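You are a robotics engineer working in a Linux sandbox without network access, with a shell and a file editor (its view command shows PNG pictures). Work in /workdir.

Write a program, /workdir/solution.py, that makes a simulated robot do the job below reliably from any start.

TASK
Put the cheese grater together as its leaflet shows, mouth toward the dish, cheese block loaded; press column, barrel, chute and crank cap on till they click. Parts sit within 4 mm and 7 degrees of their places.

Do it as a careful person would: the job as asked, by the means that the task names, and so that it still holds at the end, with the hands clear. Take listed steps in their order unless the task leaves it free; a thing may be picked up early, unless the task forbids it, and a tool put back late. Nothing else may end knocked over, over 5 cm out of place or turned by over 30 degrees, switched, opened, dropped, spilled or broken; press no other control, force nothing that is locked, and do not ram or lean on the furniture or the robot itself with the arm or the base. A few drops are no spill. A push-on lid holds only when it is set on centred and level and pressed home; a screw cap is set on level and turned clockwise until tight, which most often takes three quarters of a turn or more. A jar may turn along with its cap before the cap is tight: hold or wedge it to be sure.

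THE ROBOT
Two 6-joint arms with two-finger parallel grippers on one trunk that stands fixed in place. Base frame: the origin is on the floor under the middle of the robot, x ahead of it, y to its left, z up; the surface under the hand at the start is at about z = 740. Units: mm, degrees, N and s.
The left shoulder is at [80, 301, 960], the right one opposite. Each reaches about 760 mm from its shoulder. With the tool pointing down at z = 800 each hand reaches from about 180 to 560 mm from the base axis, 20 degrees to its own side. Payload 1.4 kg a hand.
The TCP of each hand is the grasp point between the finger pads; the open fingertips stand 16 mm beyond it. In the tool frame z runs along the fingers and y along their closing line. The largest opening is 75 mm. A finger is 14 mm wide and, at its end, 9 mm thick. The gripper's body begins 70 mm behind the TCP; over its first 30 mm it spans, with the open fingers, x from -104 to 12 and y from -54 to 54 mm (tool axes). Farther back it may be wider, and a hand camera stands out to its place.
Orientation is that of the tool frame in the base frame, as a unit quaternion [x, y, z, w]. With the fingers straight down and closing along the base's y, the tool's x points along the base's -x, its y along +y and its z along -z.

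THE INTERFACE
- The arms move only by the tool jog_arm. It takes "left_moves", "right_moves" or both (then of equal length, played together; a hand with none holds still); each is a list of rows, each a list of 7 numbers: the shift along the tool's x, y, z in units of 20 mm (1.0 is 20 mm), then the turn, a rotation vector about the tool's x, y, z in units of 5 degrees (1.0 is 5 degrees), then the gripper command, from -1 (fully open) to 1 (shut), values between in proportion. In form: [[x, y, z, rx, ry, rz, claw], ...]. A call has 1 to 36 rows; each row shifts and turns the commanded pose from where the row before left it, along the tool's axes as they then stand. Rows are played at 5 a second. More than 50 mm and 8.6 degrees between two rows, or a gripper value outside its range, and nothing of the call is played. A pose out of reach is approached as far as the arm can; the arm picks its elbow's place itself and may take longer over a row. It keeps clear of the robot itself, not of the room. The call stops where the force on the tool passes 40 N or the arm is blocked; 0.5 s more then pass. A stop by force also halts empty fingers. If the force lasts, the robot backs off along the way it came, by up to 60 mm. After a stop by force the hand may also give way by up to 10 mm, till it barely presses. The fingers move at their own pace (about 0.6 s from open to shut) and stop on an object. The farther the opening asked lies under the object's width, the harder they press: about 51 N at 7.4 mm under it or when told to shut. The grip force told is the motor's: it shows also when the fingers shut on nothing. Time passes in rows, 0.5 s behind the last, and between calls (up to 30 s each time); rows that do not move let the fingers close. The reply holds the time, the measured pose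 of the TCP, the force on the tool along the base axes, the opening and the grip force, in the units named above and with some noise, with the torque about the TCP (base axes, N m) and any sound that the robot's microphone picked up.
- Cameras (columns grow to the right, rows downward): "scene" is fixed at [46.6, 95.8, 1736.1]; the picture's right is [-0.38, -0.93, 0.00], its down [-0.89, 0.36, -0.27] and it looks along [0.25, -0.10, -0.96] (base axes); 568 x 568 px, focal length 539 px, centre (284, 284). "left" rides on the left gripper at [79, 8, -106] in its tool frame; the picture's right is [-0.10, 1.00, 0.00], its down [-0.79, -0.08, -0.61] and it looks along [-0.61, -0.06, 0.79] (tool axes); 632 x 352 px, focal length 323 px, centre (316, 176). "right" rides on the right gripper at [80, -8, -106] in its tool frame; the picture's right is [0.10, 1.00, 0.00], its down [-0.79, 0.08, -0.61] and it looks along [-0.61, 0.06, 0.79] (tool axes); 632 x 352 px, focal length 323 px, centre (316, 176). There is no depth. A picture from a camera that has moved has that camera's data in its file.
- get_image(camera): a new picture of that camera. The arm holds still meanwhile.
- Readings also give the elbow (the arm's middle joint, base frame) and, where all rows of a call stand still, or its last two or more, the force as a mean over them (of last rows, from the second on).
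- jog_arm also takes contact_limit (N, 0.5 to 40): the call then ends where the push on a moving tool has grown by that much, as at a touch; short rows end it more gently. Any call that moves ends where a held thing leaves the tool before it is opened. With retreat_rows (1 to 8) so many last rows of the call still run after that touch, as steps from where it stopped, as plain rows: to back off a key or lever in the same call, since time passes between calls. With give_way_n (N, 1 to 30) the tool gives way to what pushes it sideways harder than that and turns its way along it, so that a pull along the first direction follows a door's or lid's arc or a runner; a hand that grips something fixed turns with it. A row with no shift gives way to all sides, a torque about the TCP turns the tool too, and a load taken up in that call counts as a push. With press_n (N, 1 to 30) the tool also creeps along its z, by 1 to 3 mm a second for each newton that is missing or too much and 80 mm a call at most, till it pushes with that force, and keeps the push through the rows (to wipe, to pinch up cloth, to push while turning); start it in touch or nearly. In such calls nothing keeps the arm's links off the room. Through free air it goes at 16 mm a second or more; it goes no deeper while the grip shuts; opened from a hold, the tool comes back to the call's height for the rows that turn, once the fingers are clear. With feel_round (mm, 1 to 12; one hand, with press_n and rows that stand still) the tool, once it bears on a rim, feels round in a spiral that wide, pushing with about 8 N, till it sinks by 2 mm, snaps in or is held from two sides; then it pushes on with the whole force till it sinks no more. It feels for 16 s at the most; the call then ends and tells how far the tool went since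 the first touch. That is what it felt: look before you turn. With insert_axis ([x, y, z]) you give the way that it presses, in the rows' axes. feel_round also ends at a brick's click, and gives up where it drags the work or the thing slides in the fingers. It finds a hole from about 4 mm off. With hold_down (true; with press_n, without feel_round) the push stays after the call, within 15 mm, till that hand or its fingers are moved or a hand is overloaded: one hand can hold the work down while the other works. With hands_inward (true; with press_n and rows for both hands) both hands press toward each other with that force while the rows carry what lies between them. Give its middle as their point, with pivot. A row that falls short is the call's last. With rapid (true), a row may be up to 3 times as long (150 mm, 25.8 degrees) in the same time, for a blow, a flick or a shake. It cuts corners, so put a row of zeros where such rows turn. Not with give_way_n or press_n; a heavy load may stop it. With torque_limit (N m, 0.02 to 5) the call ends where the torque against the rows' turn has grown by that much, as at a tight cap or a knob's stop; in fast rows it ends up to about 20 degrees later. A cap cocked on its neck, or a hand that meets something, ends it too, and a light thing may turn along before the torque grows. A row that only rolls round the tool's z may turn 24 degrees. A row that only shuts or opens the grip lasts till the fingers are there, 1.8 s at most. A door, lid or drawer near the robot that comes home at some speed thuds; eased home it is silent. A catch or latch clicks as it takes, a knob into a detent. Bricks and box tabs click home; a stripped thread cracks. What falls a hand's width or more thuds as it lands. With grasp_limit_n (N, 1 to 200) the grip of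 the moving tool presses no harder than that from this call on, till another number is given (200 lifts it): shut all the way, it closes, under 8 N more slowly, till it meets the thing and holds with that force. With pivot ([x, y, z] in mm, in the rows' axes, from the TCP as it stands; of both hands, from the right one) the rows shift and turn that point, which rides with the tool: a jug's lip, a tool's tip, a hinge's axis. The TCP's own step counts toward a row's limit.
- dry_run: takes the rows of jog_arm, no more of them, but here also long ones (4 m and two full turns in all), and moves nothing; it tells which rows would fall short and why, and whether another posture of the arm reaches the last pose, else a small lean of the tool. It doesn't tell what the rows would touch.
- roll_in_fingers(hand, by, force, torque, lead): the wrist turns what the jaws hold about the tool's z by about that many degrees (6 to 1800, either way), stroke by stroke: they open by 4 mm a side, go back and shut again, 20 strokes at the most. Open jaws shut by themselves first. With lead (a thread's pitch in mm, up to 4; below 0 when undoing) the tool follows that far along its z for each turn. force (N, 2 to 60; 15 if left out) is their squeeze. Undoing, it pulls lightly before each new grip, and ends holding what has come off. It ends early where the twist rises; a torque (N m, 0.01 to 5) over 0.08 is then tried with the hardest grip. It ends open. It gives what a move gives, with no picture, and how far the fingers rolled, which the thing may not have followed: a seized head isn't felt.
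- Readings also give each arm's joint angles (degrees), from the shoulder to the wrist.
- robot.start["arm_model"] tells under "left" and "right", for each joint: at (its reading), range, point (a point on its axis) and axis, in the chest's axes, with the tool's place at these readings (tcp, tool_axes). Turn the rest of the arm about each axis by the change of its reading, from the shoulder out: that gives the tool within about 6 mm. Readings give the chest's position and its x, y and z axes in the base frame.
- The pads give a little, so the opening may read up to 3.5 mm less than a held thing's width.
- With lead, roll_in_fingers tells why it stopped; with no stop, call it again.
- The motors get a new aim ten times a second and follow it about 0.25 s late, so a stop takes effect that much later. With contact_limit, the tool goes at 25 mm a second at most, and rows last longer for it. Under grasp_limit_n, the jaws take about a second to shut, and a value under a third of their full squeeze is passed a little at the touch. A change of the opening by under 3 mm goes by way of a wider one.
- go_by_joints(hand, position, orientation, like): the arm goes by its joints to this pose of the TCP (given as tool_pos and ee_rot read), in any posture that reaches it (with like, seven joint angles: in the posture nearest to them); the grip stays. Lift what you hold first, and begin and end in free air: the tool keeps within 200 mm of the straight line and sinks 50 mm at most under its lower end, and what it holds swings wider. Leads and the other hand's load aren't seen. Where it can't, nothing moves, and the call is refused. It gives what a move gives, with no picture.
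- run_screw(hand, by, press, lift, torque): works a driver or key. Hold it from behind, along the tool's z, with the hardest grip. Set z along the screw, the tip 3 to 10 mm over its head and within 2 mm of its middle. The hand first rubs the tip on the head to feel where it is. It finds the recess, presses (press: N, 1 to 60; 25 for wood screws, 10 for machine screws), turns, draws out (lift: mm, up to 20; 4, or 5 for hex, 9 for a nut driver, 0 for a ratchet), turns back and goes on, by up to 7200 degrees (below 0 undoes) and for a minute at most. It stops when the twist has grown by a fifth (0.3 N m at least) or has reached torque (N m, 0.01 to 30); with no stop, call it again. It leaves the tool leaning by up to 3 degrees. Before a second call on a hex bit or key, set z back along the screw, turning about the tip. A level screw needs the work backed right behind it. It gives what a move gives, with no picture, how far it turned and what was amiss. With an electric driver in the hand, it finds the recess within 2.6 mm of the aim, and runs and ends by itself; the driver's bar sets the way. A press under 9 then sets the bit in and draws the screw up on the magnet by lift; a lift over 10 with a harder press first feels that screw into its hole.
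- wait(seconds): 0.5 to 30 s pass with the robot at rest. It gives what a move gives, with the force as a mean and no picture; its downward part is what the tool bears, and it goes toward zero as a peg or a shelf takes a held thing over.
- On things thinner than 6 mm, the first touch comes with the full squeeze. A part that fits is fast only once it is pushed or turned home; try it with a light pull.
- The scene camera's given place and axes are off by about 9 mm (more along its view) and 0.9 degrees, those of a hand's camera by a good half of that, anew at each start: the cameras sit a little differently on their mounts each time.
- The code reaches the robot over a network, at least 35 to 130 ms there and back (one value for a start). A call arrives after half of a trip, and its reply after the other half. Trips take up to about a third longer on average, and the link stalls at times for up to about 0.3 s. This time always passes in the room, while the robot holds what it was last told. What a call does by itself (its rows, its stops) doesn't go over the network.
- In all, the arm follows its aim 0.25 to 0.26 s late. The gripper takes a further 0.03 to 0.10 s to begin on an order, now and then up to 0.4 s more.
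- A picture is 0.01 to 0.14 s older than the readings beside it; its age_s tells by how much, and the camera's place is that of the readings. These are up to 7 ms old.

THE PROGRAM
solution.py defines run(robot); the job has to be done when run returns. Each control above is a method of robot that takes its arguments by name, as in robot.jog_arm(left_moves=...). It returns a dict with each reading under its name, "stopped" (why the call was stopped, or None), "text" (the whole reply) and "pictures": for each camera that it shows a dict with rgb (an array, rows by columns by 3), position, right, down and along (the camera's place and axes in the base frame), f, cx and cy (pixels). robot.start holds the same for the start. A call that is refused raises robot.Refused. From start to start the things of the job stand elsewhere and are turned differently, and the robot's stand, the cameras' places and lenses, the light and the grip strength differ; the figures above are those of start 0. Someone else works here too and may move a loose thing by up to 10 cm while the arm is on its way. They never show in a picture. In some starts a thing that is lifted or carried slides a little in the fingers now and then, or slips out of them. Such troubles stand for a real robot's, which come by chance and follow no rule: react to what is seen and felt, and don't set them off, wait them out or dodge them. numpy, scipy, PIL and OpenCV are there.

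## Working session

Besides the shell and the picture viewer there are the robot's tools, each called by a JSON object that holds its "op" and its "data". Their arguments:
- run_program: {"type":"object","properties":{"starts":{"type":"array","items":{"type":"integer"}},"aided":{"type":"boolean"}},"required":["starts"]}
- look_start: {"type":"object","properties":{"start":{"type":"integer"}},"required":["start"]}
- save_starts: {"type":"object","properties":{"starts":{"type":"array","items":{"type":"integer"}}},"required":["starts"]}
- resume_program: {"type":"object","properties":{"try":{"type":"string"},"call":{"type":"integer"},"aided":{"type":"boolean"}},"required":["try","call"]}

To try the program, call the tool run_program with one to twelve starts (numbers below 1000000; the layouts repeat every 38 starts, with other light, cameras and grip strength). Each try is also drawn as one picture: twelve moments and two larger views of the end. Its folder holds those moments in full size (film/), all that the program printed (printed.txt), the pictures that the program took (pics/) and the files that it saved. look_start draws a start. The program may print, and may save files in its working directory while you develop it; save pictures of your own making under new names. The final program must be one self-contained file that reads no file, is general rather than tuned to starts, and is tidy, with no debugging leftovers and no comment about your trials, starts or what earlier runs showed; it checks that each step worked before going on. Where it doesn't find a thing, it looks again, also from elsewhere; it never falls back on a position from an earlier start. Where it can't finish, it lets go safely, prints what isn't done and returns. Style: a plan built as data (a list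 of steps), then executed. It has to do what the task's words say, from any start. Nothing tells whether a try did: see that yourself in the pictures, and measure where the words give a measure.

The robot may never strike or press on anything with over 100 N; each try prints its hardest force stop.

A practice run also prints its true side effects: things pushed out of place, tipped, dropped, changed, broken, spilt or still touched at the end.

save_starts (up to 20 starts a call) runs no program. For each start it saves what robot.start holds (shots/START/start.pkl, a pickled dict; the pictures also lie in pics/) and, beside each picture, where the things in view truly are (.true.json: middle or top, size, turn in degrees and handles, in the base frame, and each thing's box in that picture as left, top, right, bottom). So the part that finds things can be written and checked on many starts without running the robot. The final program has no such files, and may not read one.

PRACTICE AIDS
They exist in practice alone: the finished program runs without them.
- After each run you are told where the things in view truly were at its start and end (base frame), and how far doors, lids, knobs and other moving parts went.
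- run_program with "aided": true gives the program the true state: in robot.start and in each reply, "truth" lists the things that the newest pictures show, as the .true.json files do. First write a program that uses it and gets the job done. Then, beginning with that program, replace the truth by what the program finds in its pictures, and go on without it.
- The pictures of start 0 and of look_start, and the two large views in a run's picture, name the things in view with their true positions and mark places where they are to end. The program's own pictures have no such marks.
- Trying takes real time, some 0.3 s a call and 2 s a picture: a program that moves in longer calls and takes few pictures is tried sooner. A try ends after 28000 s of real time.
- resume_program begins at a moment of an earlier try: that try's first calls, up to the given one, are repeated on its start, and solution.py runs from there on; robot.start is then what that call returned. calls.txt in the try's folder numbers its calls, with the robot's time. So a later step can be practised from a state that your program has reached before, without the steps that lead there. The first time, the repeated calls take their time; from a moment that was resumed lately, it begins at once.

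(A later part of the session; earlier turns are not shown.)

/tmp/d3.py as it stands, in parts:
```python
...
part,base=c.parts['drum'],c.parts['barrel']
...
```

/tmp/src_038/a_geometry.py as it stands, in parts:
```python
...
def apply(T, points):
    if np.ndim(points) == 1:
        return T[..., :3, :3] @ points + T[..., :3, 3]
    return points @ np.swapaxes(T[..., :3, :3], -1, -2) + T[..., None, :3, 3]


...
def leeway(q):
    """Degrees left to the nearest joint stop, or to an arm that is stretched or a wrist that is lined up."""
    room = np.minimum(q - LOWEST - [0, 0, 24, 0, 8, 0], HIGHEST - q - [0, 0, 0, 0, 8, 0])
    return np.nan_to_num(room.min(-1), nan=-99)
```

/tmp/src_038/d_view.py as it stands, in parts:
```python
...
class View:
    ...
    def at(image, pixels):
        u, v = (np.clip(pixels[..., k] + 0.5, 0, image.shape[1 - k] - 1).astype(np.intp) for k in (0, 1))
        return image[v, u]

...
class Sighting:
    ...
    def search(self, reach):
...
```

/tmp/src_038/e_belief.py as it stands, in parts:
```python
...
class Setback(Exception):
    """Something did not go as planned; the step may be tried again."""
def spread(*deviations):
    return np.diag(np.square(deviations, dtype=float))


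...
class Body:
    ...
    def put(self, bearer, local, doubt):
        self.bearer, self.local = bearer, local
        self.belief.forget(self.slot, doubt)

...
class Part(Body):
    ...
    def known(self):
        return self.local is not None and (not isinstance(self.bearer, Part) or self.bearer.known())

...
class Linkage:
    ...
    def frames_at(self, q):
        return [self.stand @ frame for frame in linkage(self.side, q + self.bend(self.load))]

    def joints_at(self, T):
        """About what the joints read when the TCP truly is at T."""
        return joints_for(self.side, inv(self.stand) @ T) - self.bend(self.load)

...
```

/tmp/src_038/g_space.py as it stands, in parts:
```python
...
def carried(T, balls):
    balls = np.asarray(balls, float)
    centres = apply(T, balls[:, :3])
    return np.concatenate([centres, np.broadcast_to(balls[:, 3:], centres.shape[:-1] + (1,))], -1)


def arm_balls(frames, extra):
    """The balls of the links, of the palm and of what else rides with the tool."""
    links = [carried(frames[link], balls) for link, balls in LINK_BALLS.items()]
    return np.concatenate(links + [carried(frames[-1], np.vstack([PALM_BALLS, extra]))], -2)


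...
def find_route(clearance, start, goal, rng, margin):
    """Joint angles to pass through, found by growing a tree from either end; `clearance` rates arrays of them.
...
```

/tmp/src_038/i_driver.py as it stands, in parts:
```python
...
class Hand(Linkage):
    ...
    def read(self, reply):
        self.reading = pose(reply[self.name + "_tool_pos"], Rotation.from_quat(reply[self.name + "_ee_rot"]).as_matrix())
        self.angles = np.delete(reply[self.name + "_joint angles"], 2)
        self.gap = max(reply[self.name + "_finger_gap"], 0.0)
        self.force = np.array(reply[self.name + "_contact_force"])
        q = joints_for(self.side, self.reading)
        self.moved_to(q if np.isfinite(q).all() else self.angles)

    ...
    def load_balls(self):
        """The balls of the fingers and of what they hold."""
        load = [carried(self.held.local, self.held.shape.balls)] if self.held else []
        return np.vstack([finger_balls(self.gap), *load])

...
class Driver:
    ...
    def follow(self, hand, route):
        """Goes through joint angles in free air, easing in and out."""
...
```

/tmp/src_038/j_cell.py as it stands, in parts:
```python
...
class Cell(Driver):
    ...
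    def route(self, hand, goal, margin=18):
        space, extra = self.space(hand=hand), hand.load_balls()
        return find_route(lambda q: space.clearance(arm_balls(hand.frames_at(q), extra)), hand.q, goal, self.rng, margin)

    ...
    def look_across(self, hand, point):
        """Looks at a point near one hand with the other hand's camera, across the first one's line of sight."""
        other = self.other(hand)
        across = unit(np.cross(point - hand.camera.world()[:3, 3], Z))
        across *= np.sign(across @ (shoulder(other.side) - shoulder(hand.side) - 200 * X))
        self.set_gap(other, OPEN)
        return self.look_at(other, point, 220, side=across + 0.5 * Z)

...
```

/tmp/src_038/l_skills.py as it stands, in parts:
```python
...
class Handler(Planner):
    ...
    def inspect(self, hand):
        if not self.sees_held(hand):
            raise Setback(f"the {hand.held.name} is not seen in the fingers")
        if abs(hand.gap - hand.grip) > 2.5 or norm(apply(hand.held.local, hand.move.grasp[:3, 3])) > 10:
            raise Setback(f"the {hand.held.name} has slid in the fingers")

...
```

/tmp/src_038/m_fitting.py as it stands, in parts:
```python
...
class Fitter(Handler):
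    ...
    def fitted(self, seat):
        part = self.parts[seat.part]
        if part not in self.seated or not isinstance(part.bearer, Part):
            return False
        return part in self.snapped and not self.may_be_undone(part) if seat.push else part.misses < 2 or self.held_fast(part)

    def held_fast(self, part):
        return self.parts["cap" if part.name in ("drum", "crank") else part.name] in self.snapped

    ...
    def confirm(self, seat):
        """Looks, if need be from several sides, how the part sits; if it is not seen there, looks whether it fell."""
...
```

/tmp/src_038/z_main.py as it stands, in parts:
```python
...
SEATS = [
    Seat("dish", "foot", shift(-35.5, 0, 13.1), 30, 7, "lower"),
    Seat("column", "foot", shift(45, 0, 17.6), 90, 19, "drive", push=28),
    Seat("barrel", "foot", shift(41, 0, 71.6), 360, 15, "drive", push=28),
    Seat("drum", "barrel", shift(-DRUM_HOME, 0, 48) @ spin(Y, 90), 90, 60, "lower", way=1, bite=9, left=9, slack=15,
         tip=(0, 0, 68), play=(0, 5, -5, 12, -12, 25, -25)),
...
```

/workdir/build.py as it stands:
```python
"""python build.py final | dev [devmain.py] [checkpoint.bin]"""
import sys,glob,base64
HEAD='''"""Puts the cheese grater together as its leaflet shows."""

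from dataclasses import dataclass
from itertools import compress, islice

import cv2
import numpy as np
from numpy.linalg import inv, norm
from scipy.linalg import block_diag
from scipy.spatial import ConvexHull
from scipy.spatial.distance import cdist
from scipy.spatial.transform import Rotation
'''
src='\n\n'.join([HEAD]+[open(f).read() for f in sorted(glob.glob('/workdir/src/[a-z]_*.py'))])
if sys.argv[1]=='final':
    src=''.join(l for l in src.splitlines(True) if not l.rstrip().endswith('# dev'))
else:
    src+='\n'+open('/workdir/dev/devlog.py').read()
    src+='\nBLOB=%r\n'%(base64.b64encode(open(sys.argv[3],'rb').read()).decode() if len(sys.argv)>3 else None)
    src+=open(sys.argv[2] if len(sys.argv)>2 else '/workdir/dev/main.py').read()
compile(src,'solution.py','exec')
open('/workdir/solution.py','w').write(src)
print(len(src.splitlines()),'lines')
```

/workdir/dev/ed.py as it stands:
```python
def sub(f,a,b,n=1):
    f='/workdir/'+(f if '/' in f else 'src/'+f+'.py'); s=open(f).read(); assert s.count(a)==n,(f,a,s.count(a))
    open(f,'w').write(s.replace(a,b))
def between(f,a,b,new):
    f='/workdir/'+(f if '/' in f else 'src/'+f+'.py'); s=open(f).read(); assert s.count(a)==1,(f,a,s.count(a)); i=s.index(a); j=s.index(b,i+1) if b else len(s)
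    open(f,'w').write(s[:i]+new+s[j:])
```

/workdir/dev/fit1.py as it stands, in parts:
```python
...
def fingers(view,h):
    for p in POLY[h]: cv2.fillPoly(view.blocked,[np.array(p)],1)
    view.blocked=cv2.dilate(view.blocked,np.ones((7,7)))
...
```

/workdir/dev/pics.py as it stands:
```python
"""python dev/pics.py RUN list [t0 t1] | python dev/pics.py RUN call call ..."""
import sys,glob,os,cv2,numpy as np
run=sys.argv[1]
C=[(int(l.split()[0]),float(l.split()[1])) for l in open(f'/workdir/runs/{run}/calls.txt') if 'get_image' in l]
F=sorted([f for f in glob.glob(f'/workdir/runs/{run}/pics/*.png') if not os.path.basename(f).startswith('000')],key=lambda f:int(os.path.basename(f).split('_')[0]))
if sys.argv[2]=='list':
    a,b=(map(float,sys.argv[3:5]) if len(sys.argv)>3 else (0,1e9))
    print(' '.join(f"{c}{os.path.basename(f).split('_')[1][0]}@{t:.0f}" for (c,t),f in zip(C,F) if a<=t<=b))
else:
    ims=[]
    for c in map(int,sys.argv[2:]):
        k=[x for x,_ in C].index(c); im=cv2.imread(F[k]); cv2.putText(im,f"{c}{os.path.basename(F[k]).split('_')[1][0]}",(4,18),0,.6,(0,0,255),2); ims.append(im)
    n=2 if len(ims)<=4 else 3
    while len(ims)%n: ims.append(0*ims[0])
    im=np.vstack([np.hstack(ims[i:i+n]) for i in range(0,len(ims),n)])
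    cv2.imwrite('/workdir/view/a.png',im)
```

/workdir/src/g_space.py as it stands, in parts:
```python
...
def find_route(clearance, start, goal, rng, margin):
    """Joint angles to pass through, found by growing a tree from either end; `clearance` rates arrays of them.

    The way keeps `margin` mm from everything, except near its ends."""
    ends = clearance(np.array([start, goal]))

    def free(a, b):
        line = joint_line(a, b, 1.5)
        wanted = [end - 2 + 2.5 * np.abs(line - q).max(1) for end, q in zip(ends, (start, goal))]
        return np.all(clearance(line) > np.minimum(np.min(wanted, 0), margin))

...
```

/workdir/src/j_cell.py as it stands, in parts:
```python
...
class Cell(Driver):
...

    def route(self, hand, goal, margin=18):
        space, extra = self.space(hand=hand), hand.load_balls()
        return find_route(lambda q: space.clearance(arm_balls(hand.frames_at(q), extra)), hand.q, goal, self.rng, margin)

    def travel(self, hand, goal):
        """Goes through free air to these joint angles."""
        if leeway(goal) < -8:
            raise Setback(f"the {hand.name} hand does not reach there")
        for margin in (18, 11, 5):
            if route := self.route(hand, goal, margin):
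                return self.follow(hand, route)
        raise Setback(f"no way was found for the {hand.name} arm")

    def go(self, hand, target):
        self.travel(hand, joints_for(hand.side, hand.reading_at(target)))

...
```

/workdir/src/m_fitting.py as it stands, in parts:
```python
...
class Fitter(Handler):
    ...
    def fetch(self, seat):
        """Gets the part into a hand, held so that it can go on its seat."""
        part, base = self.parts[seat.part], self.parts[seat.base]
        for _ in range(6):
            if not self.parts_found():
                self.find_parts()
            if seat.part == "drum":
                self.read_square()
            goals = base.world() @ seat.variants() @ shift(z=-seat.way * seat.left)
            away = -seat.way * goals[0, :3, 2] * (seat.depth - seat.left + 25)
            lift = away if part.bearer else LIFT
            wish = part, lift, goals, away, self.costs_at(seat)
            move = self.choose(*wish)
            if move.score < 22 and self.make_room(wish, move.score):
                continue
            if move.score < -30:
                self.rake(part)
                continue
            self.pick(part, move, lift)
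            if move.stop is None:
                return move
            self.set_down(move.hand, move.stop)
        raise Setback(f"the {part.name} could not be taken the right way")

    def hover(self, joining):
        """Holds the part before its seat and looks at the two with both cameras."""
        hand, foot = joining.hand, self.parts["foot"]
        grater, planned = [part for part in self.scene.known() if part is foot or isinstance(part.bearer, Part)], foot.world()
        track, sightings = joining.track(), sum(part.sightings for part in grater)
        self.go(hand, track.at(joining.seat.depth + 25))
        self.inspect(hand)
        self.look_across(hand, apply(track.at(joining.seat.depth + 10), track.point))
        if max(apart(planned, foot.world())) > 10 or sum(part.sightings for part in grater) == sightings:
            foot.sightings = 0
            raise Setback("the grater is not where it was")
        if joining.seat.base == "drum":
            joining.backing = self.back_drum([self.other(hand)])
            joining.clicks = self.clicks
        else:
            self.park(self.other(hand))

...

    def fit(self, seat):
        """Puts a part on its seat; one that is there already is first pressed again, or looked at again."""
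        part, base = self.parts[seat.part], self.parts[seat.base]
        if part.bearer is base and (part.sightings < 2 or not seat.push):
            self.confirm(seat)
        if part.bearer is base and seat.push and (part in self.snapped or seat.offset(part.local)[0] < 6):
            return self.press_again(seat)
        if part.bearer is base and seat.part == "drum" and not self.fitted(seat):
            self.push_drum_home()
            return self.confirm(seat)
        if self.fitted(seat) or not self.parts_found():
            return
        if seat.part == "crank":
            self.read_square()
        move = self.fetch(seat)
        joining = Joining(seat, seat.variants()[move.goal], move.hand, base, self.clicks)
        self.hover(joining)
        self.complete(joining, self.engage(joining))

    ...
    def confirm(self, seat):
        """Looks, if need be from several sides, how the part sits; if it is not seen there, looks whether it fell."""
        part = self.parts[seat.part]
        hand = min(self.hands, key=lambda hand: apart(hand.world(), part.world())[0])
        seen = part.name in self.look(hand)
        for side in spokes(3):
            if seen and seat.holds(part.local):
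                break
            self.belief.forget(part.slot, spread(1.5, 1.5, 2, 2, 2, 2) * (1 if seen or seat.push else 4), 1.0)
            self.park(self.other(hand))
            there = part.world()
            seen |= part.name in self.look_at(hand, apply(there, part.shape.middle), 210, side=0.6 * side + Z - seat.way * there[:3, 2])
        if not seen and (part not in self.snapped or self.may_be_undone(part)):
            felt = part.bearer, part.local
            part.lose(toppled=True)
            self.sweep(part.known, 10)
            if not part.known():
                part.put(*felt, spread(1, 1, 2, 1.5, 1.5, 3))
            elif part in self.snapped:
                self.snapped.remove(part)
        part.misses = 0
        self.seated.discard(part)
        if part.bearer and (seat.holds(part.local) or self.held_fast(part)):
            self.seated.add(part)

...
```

View /workdir/view/a.png

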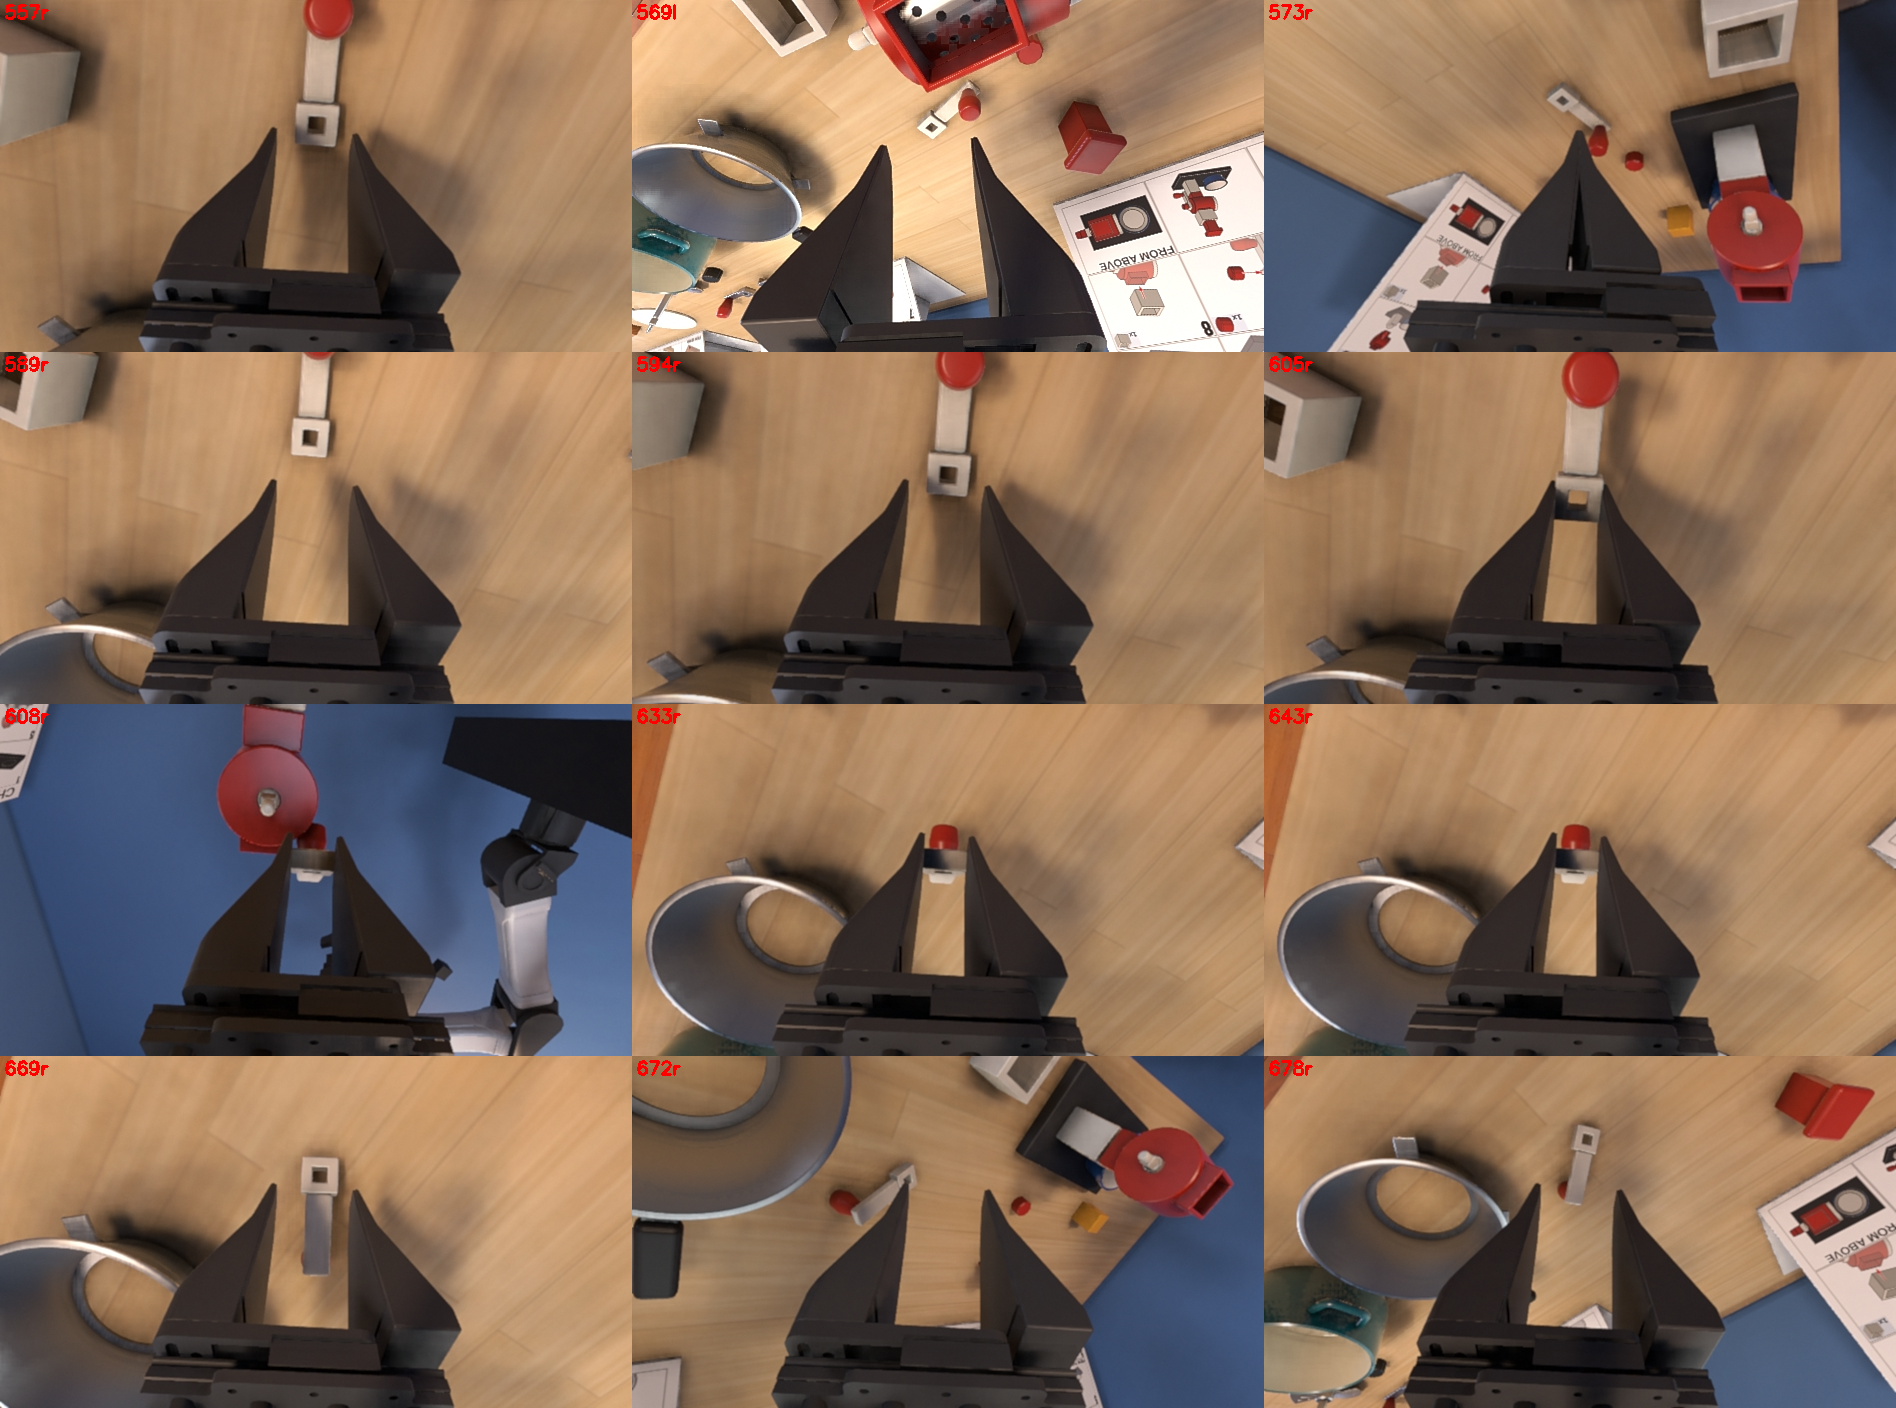

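```bash
cd /workdir && rm -f view/a.png; python dev/pics.py 038_start302 690 695 708 730 734 746 766 770 775 786 791 808
```

```text
(no output)
```

View /workdir/view/a.png

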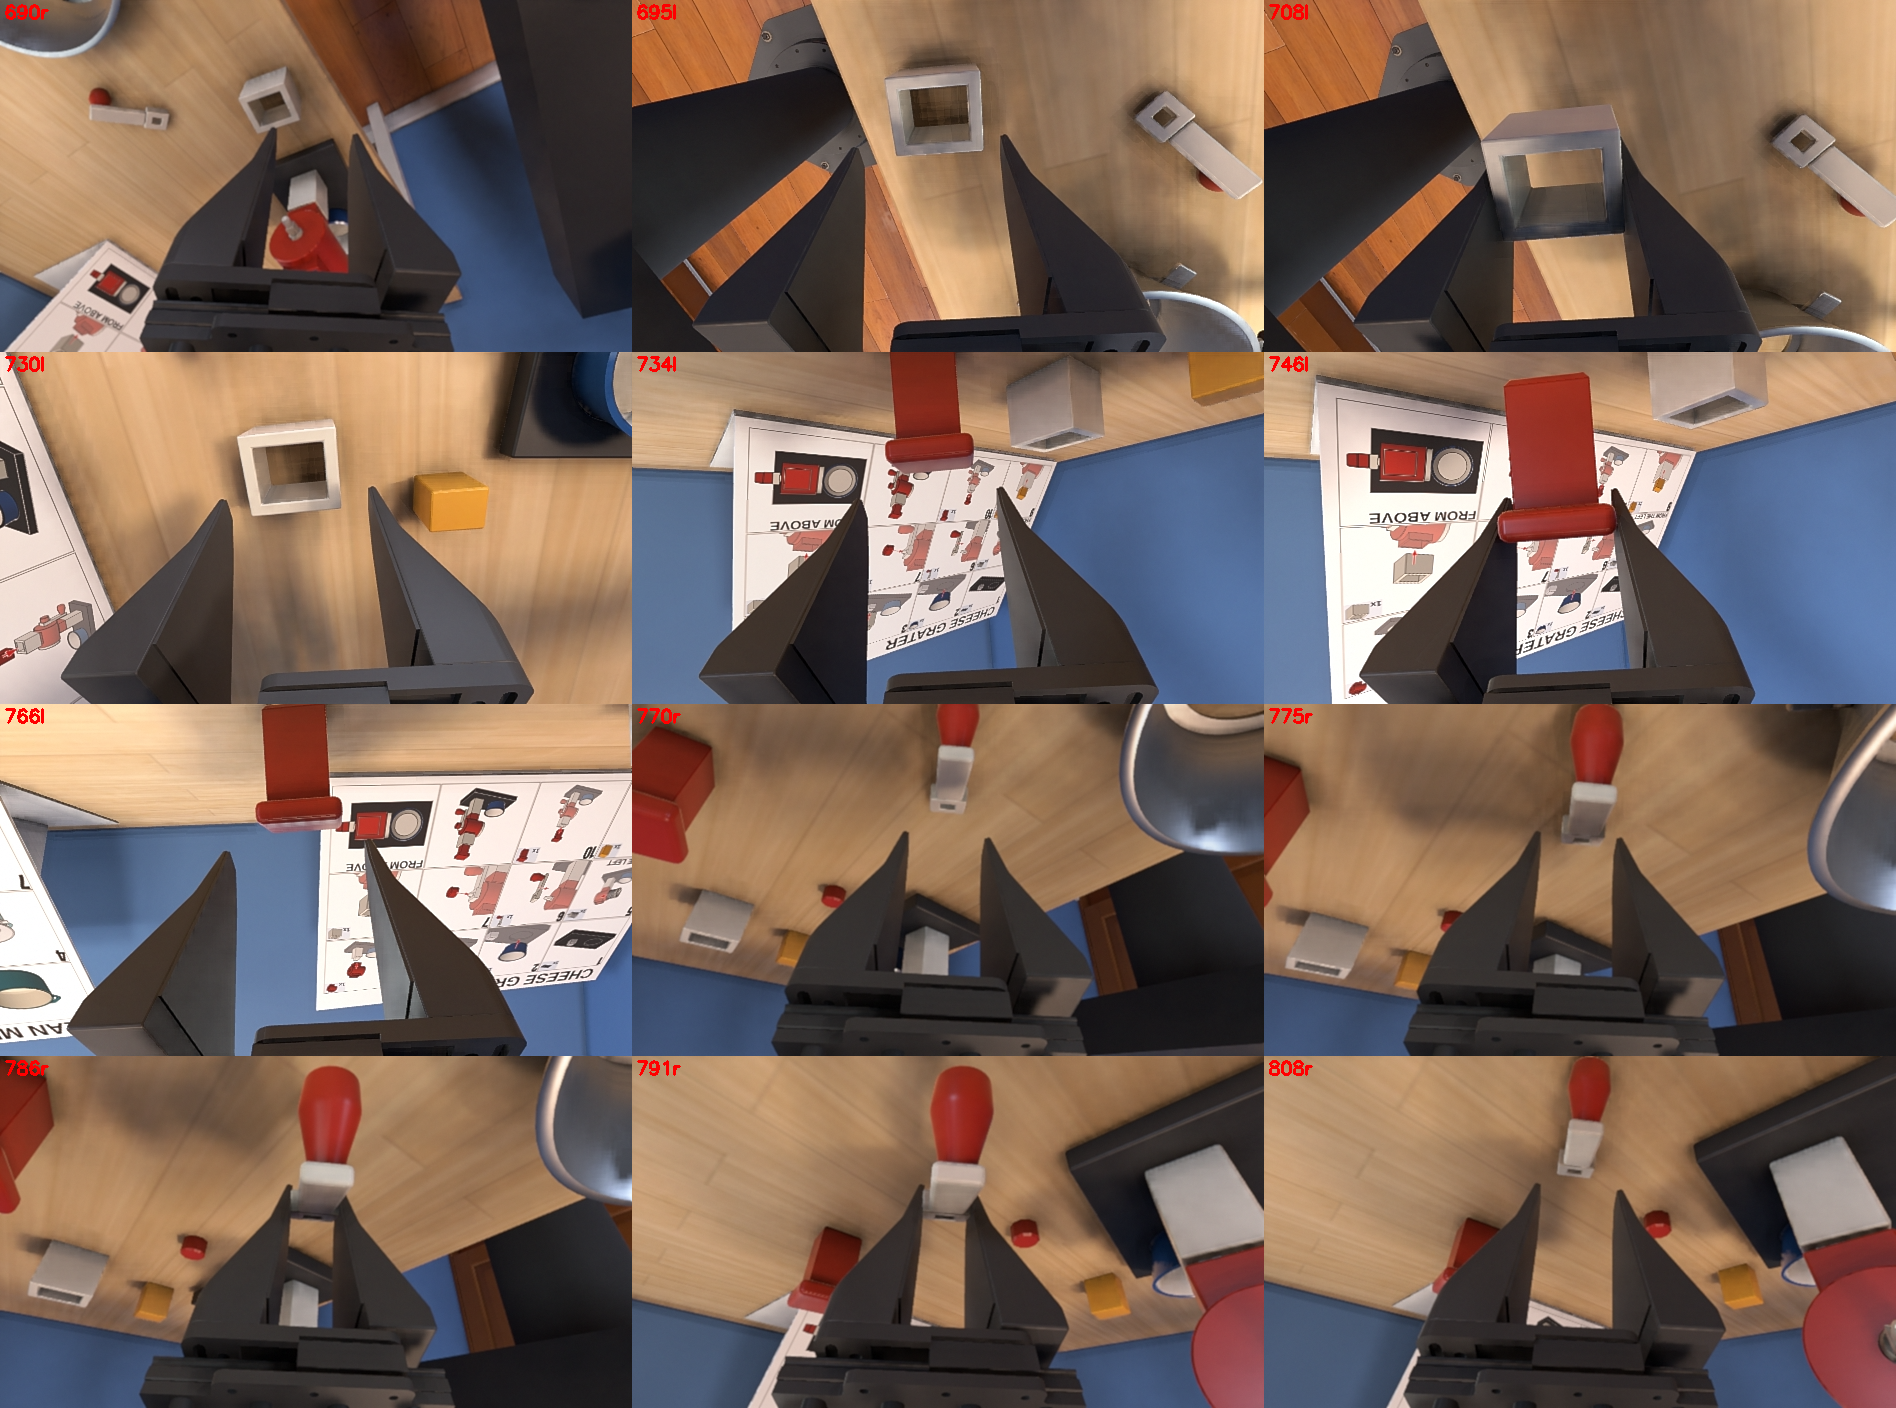

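```bash
cd /workdir && for f in runs/03[4-7]_start*/log.txt; do grep -n "heard.*pop" $f | while read l; do n=${l%%:*}; echo "$(echo $f | cut -d/ -f2) $(head -$n $f | grep PRESS | tail -1 | cut -c1-60) >> $(sed -n "$((n+1))p" $f | cut -c1-170)"; done; done
```

```text
034_start197 [602 779s] PRESS touched cap left 7.3 [0.  0.4 1.6 0.1 0.1 0 >> [604 781s]   feel short -0.0 left 0.4 res 2.2 drag 0.0 want [0.7 0.  0.4] at [3.1 0.1 3.5] F [-2.6 -2.3  0.5] 0.9
034_start201 [740 981s] PRESS touched chute left 5.9 [ 0.3  0.9  4.7 -0.1 >> [748 989s]   feel short 5.2 left 5.4 res 3.6 drag 0.0 want [-0.1  1.6 -0. ] at [-0.3  3.2 -0. ] F [-4.4 -5.2  3.8] 0.2
034_start206 [881 1145s] PRESS engaged cap left 5.7 [ 4.2 -1.5 -0.5 -0.3  >> [882 1146s]   slide r short -0.3 left 2.7 push 2.0 res 4.1 side [-1.2  0.6  2.6] F [-2.3 -3.5 -0.1] lag [ 0.1 -0.3  0.3 -1.8  0.2 -0.3]
034_start207 [858 1125s] PRESS engaged cap left 2.1 [ 1.1  0.4  1.  -0.2  >> [869 1136s]   slide l short -3.3 left -1.4 push 17.0 res 15.5 side [-3.5 -1.5 -0.6] F [-9.5 12.9  2. ] lag [ 0.8  0.  -0.  -3.  -5.5  0.7]
034_start207 [858 1125s] PRESS engaged cap left 2.1 [ 1.1  0.4  1.  -0.2  >> [874 1141s] PRESS finished cap left -0.9 [ 3.5 -3.8 -0.9 -0.3 -1.5 -0.4] F [-5.1  1.   1.3] clicks 3 2
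034_start212 [987 1363s] PRESS touched chute left 5.3 [ 1.5  0.8  4.3 -0. >> [995 1370s]   feel short 4.1 left 5.2 res 10.0 drag 3.1 want [-0.1  1.6 -0. ] at [-0.6  0.7 -0. ] F [ 0.8 -1.4 10. ] 0.7
035_start246 [612 844s] PRESS engaged cap left 1.5 [-0.2  2.3  1.3 -0.6 - >> [625 856s] PRESS finished cap left 1.4 [-0.8  0.7  0.7 -1.2 -0.4  0.1] F [0.4 7.5 2.6] clicks 2 1
035_start246 [743 1012s] PRESS engaged cap left 1.1 [ 0.6 -0.2  1.1 -0.5  >> [756 1025s] PRESS finished cap left 1.3 [ 0.3 -1.3  0.5 -1.  -0.   0.5] F [1.1 7.3 2.4] clicks 3 2
035_start254 [790 1043s] PRESS touched chute left 6.5 [-0.1  0.7  5.8 -0. >> [798 1052s]   feel short 5.7 left 6.3 res 6.9 drag 0.5 want [-0.2  1.6  0. ] at [0.6 1.5 0. ] F [2.5 1.4 6.9] 1.0
035_start260 [770 1024s] PRESS touched chute left 6.1 [ 0.8  1.3  5.1  0. >> [775 1029s]   feel short 5.7 left 6.1 res 5.3 drag 0.8 want [-1.  -0.8  0. ] at [-1.4 -1.1  0. ] F [ 3.8 -0.5  5.2] 0.4
036_start291 [740 977s] PRESS touched chute left 5.4 [-1.5  0.6  4.5 -0.1 >> [742 979s]   feel short 4.4 left 4.9 res 6.2 drag 1.8 want [ 0.7  0.3 -0. ] at [ 0.4 -0.6  0. ] F [-4.7  1.6  6.2] 0.3
037_start277 [1142 1528s] PRESS touched cap left 9.1 [ 0.1 -0.5  8.2 -0.1 >> [1147 1533s]   feel short 8.0 left 8.4 res 1.7 drag 0.0 want [-0.7  0.2 -1. ] at [ 1.3 -0.3 -0.9] F [-3.4  2.4  2.1] 0.7
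037_start279 [842 1133s] PRESS touched chute left 5.9 [ 0.  -0.1  4.9 -0. >> [844 1135s]   feel short 4.9 left 5.3 res 5.6 drag 1.2 want [0.7 0.3 0. ] at [-0.5  0.8  0. ] F [ 0.4 -0.7  5.6] 0.3
```

```bash
cd /workdir && python - <<'E'
import glob,re
# how often confirm fell back / needed many looks
for f in sorted(glob.glob('/workdir/runs/03[4-7]_start*/log.txt')):
    L=open(f).read().splitlines(); seen=None
    for l in L:
        m=re.search(r'PRESS relaxed (\w+)',l)
        if m: part=m[1]; seen=[]
        elif seen is not None and ' LOOK ' in l: seen.append(int(f' {part}:' in l.split('|')[0]))
        elif seen is not None and 'SEATED' in l:
            if part!='cheese' and (not any(seen[-2:]) or len(seen)>4): print(f.split('/')[3],part,''.join(map(str,seen)),l[:90])
            if part=='cheese' and len(seen)>2: print(f.split('/')[3],part,''.join(map(str,seen)))
            seen=None
E
```

```text
034_start206 cap 00001 [906 1183s] SEATED cap False False OFF truth@906 [448.0, 70.0, 750.0] yaw 163.0 tilt 90 z 
035_start255 drum 000110 [500 710s] SEATED drum False False [-11.1  -0.5   2.7   3.9   6.4  -0.6] truth@500 [393.0,
```

```bash
cd /workdir && python - <<'E'
exec(open('/workdir/dev/ed.py').read())
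sub('g_space','''    """Joint angles to pass through, found by growing a tree from either end; `clearance` rates arrays of them.
''','''    """Joint angles to pass through, found by growing a tree from either end; `clearance` gives a row of distances for each.
''')
sub('g_space','''np.abs(line - q).max(1) for end''','''np.abs(line - q).max(1)[:, None] for end''')
sub('j_cell','''    def route(self, hand, goal, margin=18):
        space, extra = self.space(hand=hand), hand.load_balls()
        return find_route(lambda q: space.clearance(arm_balls(hand.frames_at(q), extra)), hand.q, goal, self.rng, margin)

    def travel(self, hand, goal):
        """Goes through free air to these joint angles."""
        if leeway(goal) < -8:
            raise Setback(f"the {hand.name} hand does not reach there")
        for margin in (18, 11, 5):
            if route := self.route(hand, goal, margin):
                return self.follow(hand, route)
''','''    def route(self, hand, goal, margin=18, swing=0):
        """A way for the arm, and for a ball of radius `swing` round the fingertips."""
        space, extra = self.space(hand=hand), hand.load_balls()

        def clearance(q):
            frames = hand.frames_at(q)
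            return np.c_[space.clearance(arm_balls(frames, extra)), space.clearance(carried(frames[-1], [(0, 0, 8, swing)]), table=False)]

        return find_route(clearance, hand.q, goal, self.rng, margin)

    def travel(self, hand, goal):
        """Goes through free air to these joint angles, if it can with room for what it holds to swing round in the fingers."""
        if leeway(goal) < -8:
            raise Setback(f"the {hand.name} hand does not reach there")
        swings = [(18, norm(apply(hand.held.local, hand.held.shape.corners) - 8 * Z, axis=1).max() - 10)] if hand.held else []
        for margin, swing in swings + [(18, 0), (11, 0), (5, 0)]:
            if route := self.route(hand, goal, margin, swing):
                return self.follow(hand, route)
''')
sub('m_fitting','''        """Holds the part before its seat and looks at the two with both cameras."""''',
'''        """Holds the part before its seat, after a look at it from farther off, and looks at the two with both cameras."""''')
sub('m_fitting','''        track, sightings = joining.track(), sum(part.sightings for part in grater)
        self.go(hand, track.at(joining.seat.depth + 25))
        self.inspect(hand)
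        self.look_across(hand, apply(track.at(joining.seat.depth + 10), track.point))
''','''        sightings, depth = sum(part.sightings for part in grater), joining.seat.depth
        for short in [*filter(lambda short: self.has_room(hand, joining.track().at(short)), (depth + 70, depth + 50))][:1] + [depth + 25]:
            track = joining.track()
            self.go(hand, track.at(short))
            self.inspect(hand)
        self.look_across(hand, apply(track.at(depth + 10), track.point))
''')
sub('j_cell','''    def go(self, hand, target):''','''    def has_room(self, hand, target):
        joints = hand.joints_at(target)
        return leeway(joints) > 3 and self.space(hand=hand).clearance(arm_balls(hand.frames_at(joints), hand.load_balls())) > 10

    def go(self, hand, target):''')
sub('m_fitting','''            if not part.known():
                part.put(*felt, spread(1, 1, 2, 1.5, 1.5, 3))
''','''            if not part.known() and part.name == "cheese":
                part.put(*felt, spread(1, 1, 2, 1.5, 1.5, 3))
''')
sub('m_fitting','''        """Looks, if need be from several sides, how the part sits; if it is not seen there, looks whether it fell."""''',
'''        """Looks, if need be from several sides, how the part sits. If it is not seen there it has fallen, unless it is the cheese,
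        which the chute may hide, and that is not found elsewhere."""''')
E
grep -n "def lose" -A14 src/e_belief.py; grep -n "def known" -A3 src/e_belief.py; grep -n "def world" -A8 src/e_belief.py; cat src/k_planner.py | sed -n 1,110p
```

```text
94:    def lose(self, toppled=False):
95-        """Gives up its pose; from now on it may be found lying, if it has toppled."""
96-        if self.known():
97-            self.last_place = self.world()[:2, 3]
98-        self.bearer = self.local = None
99-        if toppled:
100-            self.rests = [HERE] + [self.shape.resting(pose(rotation=turning(turn))) for turn in TOPPLES.get(self.name, [])]
101-
102-    def reframe(self, change):
103-        """Gives it another frame, in which it looks much the same."""
104-        self.local, into = self.local @ change, adjoint(inv(change))
105-        self.belief.cov[self.slot] = into @ self.belief.cov[self.slot]
106-        self.belief.cov[:, self.slot] = self.belief.cov[:, self.slot] @ into.T
107-
108-    def roll(self, degrees):
118:    def known(self):
119-        return self.local is not None and (not isinstance(self.bearer, Part) or self.bearer.known())
120-
121-    def on(self, base):
67:    def world(self):
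68-        return self.bearer.world() @ self.local if self.bearer else self.local
69-
70-    def rates(self):
71-        rates = adjoint(inv(self.local)) @ self.bearer.rates() if self.bearer else np.zeros((6, len(self.belief.cov)))
72-        rates[:, self.slot] += np.eye(6)
73-        return rates
74-
75-    def nudge(self, step):
--
89:    def world(self):
90-        if self.local is None:
91-            raise Setback(f"the {self.name} is not where it was")
92-        return super().world()
93-
94-    def lose(self, toppled=False):
95-        """Gives up its pose; from now on it may be found lying, if it has toppled."""
96-        if self.known():
97-            self.last_place = self.world()[:2, 3]
--
188:    def world(self):
189-        return self.frames[-1]
190-
191-    def rates(self):
192-        into = inv(self.world())
193-        joints = np.array([adjoint(into @ frame)[:, 3:] @ axis for frame, axis in zip(self.frames, joint_axes(self.side))]).T
194-        rates = np.zeros((6, len(self.belief.cov)))
195-        rates[:, self.slot] = np.c_[adjoint(into @ pose(shoulder(self.side))), joints, joints * self.load, joints]
196-        return rates
# ---------------------------------------------------------------- choosing hands, grasps and stops

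LIFT = 45 * Z
YAWS = spin(Z, np.arange(0, 360, 20))


@dataclass
class Move:
    """One carry: which hand takes the part by which of its grasps, and to which goal or first to which stop on the table.

    `tools` are the poses in which a hand will take or leave the part on its whole way."""
    hand: Hand
    grasps: Grasps
    index: int
    score: float
    goal: int = None
    stop: np.ndarray = None
    origin: np.ndarray = None
    tools: np.ndarray = None

    def __post_init__(self):
        self.grasp, self.width, self.gap = (values[self.index] for values in (self.grasps.poses, self.grasps.widths, self.grasps.gaps))


def dragging(start, ends, shares):
    """The poses at these shares of a straight drag over the table, to each of these ends."""
    ends, shares = inv(start) @ ends, np.array(shares)
    return start @ pose(ends[..., None, :3, 3] * shares[:, None]) @ spin(Z, yaw_of(ends)[..., None] * shares)


def assembled(stand):
    """The poses of the parts of the finished grater, in their order."""
    built = {"foot": stand}
    for seat in SEATS:
        built[seat.part] = built[seat.base] @ seat.at
    return built


class Planner(Cell):
    STOP_COST = 7.0

    def __init__(self, robot):
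        super().__init__(robot)
        self.grasps = {name: Grasps(name, self.scene.shapes[name]) for name in GRIPS}
        self.restlessness, self.waiting = 0.0, []

    def spots(self, part, radius, shunned=None):
        """Spots on the table that are well apart from each other, and by this radius from the other things and some balls."""
        (near, right), (far, left) = self.span
        spots = grid(np.arange(near + max(radius - 25, 0), far + 1, 12), np.arange(right, left + 1, 12), [TABLE + 8])
        space = self.space([part])
        space.balls = shunned
        balls = np.c_[spots, np.full(len(spots), radius)][:, None] + np.outer((0, 2 * part.shape.middle[2] - 20), (0, 0, 1, 0))
        room = space.clearance(balls, 30, table=False)
        room -= 0.01 * norm(spots[:, :2] - (400, 60), axis=1)
        while room.max() > 3:
            spot = spots[room.argmax()]
            room[norm(spots - spot, axis=1) < 42] = 0
            yield standing(*spot[:2], 0)

    def stops(self, part, shunned=None):
        """For each free spot, the poses in which the part may be left there: upright, as it last lay, or a drum on its side."""
        rests, radius = [YAWS[:5] if part.period == 1 else YAWS], norm(part.shape.corners[:, :2], axis=1).max()
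        if part.name == "drum" or part.lay_at[2, 2] < 0.99:
            lying = spin(Y, 92.2) @ spin(Z, (0, 90, 180, 270)) if part.name == "drum" else part.lay_at
            rests += [*part.shape.resting(YAWS[:, None] @ lying)]
            radius = max(radius, 0.82 * part.shape.radius)
        return (spot @ np.vstack(rests) for spot in self.spots(part, radius, shunned))

    def choose(self, part, lift, goals, away, costs, without=()):
        """The first carry on the best way of the part to one of these poses, if need be by way of the table."""
        grasps, space = self.grasps[part.name], self.space([part, *without])

        def rate(places, away):
            return np.hstack([grasps.rate(hand, space, places, away) for hand in self.hands])

        def weaker(a, b):
            return 0.8 * np.minimum(a, b) + 0.1 * (a + b)

        taking, ending = rate(part.world()[None], lift)[0], rate(goals, away) - costs
        enough = weaker(taking.max(), ending.max()) - self.STOP_COST - 2
        scores = weaker(taking, ending.max(0))
        stops, stopping = [HERE], np.full((1, len(scores)), -np.inf)
        onward, worth = stopping, ending.max(0)
        for tried, places in enumerate(self.stops(part)):
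            if scores.max() >= enough - 0.7 * tried:
                break
            stops, stopping, worth = [*stops, *places], np.vstack([stopping, rate(places, LIFT)]), ending.max(0)
            for _ in range(3):
                onward = weaker(stopping, weaker(stopping, worth).max(1, keepdims=True)) - self.STOP_COST
                worth = np.maximum(worth, onward.max(0))
            scores = weaker(taking, worth)
        first = (scores + self.restlessness * self.rng.random(len(scores))).argmax()
        LOG("choose", self, part, taking, ending, stops, scores)  # dev
        side, index = divmod(first, len(grasps.poses))
        move, way = Move(self.hands[side], grasps, index, scores[first]), [(part.world(), first)]
        while len(way) < 7 and ending[:, grasp := way[-1][1]].max() < onward[:, grasp].max():
            stop = onward[:, grasp].argmax()
            way += [(stops[stop], grasp), (stops[stop], weaker(stopping[stop], worth).argmax())]
        move.goal, move.stop = ending[:, way[-1][1]].argmax(), way[1][0] if way[1:] else None
        move.tools = np.array([place @ grasps.poses[grasp % len(grasps.poses)] for place, grasp in (*way, (goals[move.goal], way[-1][1]))])
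        return move

    def grater(self, stand, before):
        """The room with the grater on this stand, as far as it is built when the turn of some part comes."""
        built = assembled(stand)
        placed = [(self.parts[name].shape, built[name]) for name in list(built)[:list(built).index(before)]]
        return Space(self.room, placed + [(part.shape, part.world()) for part in self.scene.known() if part.name == "hopper"])

    def reach(self, part, places, space):
```

```bash
cd /workdir && python - <<'E'
exec(open('/workdir/dev/ed.py').read())
sub('m_fitting','''        part, base = self.parts[seat.part], self.parts[seat.base]
        if part.bearer is base and (part.sightings < 2 or not seat.push):
''','''        part, base = self.parts[seat.part], self.parts[seat.base]
        if self.restlessness and not all(map(self.still_sits, SEATS[:SEATS.index(seat)])):
            return
        if part.bearer is base and (part.sightings < 2 or not seat.push):
''')
sub('m_fitting','''    def fit(self, seat):
        """Puts a part on its seat; one that is there already is first pressed again, or looked at again."""
''','''    def still_sits(self, seat):
        if seat.part in ("drum", "crank") and not self.held_fast(self.parts[seat.part]):
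            self.confirm(seat)
        return self.fitted(seat)

    def fit(self, seat):
        """Puts a part on its seat; one that is there already is first pressed again, or looked at again.

        After a setback it first makes sure of the parts that could have been knocked off."""
''')
sub('m_fitting','''        for short in [*filter(lambda short: self.has_room(hand, joining.track().at(short)), (depth + 70, depth + 50))][:1] + [depth + 25]:
''','''        farther = [short for short in (depth + 70, depth + 50) if self.has_room(hand, joining.track().at(short))]
        for short in farther[:1] + [depth + 25]:
''')
E
python build.py dev; cat dev/main.py; export OMP_NUM_THREADS=1 OPENBLAS_NUM_THREADS=1; (FK=a python dev/fake.py 7 0 1 5 > /tmp/fa.txt 2>&1 &) ; FK=b python dev/fake.py 36 2 16 17; sleep 5; cat /tmp/fa.txt
```

```text
2713 lines
def run(robot):
    robot=Counting(robot)
    try:
        f=RESTORE(robot,BLOB) if BLOB else Fitter(robot)
        execute(f); CHECKPOINT(f,'end')
    except Exception: P('CRASH',traceback.format_exc()); print(traceback.format_exc()[-300:])
the grater is put together
36 calls 493 secs 51
the grater is put together
2 calls 486 secs 46
setback: no hand gets behind the drum
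setback: not found: crank
setback: not found: crank
setback: not found: crank
setback: not found: crank
setback: not found: crank
not done: put the crank in its place; put the cap in its place; put the chute in its place; put the cheese in its place; put the pusher in its place
16 calls 555 secs 62
the grater is put together
17 calls 620 secs 78
the grater is put together
7 calls 455 secs 46
the grater is put together
0 calls 437 secs 24
the grater is put together
1 calls 465 secs 36
the grater is put together
5 calls 430 secs 52
```

```bash
cd /workdir && awk '/===== 16/,/===== 17/' /tmp/fkb/log.txt | grep "STEP\|CHOOSE\|backing\|SETBACK\|STAND\|SEATED" | cut -c1-190 | sed -n 1,60p; grep backing /tmp/fk[ab]/log.txt | awk '{$1="";$2="";print}' | tr '\n' ';'
```

```text
[0 0s] STEP put the dish in its place
[0 0s] CHOOSE dish [462. -84. 740.] yaw -47 tilt 0  take 37 end 37 direct 37 stops 1 score 37
[33 0s] SEATED dish True False [0. 0. 0. 0. 0. 0.]  | 
[33 0s] STEP put the column in its place
[33 0s] CHOOSE column [527. 362. 740.] yaw -17 tilt 0  take -inf end 37 direct -inf stops 1 score -inf
[33 0s] CHOOSE column [527. 362. 740.] yaw -17 tilt 0  take 37 end 37 direct 35 stops 1 score 35
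[33 0s] CHOOSE column [527. 362. 740.] yaw -17 tilt 0  take -3 end 37 direct -3 stops 1 score 1
[33 0s] CHOOSE drum [557. 290. 740.] yaw 94 tilt 0  take 35 end 37 direct 34 stops 1 score 34
[57 0s] CHOOSE column [527. 362. 740.] yaw -17 tilt 0  take -3 end 37 direct -3 stops 1 score 1
[57 0s] CHOOSE column [527. 362. 740.] yaw -17 tilt 0  take 37 end 37 direct 35 stops 1 score 35
[57 0s] CHOOSE column [527. 362. 740.] yaw -17 tilt 0  take -3 end 37 direct -3 stops 1 score 1
[57 0s] CHOOSE column [527. 362. 740.] yaw -17 tilt 0  take 37 end 37 direct 35 stops 1 score 35
[57 0s] CHOOSE barrel [458. 255. 740.] yaw -160 tilt 0  take 37 end 37 direct 37 stops 1 score 37
[80 0s] CHOOSE column [527. 362. 740.] yaw -17 tilt 0  take 37 end 37 direct 35 stops 1 score 35
[115 0s] SEATED column True True [0. 0. 0. 0. 0. 0.]  | 
[115 0s] STEP put the barrel in its place
[115 0s] CHOOSE barrel [362.5 355.  740. ] yaw -120 tilt 0  take 37 end 36 direct 33 stops 1 score 34
[147 0s] SEATED barrel True True [0. 0. 0. 0. 0. 0.]  | 
[147 0s] STEP put the drum in its place
[151 0s] CHOOSE drum [448.2 -89.  740. ] yaw 61 tilt 0  take 37 end 16 direct -inf stops 309 score 12
[151 0s] CHOOSE drum [448.2 -89.  740. ] yaw 61 tilt 0  take 37 end 16 direct -inf stops 78 score 14
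[177 0s] CHOOSE drum [448.2 -89.  740. ] yaw 41 tilt 0  take 37 end 16 direct -inf stops 309 score 14
[177 0s] CHOOSE drum [448.2 -89.  740. ] yaw 41 tilt 0  take 37 end 16 direct -inf stops 78 score 14
[205 0s] CHOOSE drum [388.2 300.5 767.6] yaw 36 tilt 92  take 37 end 16 direct 16 stops 1 score 17
[205 0s] CHOOSE drum [388.2 300.5 767.6] yaw 36 tilt 92  take 37 end 16 direct 16 stops 1 score 17
[250 0s] backing [-inf -inf]
[250 0s] SETBACK back_drum < push_drum_home < leave < l2 < complete < fit :: solution.Setback: no hand gets behind the drum
[250 0s] STEP put the drum in its place
[250 0s] STEP put the crank in its place
[254 0s] CHOOSE crank [675. -12. 740.] yaw 102 tilt 0  take 16 end -66 direct -inf stops 19 score -34
[254 0s] CHOOSE crank [675. -12. 740.] yaw 102 tilt 0  take 24 end -66 direct -inf stops 19 score -31
[337 0s] SETBACK find_parts < fetch < fit < attempt :: solution.Setback: not found: crank
[337 0s] STEP find the parts
[391 0s] SETBACK find_parts < attempt :: solution.Setback: not found: crank
[391 0s] STEP find the parts
[445 0s] SETBACK find_parts < attempt :: solution.Setback: not found: crank
[445 0s] STEP find the parts
[500 0s] SETBACK find_parts < attempt :: solution.Setback: not found: crank
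[500 0s] STEP find the parts
[554 0s] SETBACK find_parts < attempt :: solution.Setback: not found: crank
  backing [31.6 -inf];  backing [31.6];  backing [31.6];  backing [30.7 -inf];  backing [30.7];  backing [30.7];  backing [30.7 -inf];  backing [30.7];  backing [30.7];  backing [-inf 28.7];  backing [28.7];  backing [28.7];  backing [32.2 -inf];  backing [31.6];  backing [31.6];  backing [30.7 -inf];  backing [30.7];  backing [30.7];  backing [-inf -inf];  backing [-inf 30.3];  backing [30.3];  backing [30.3];
```

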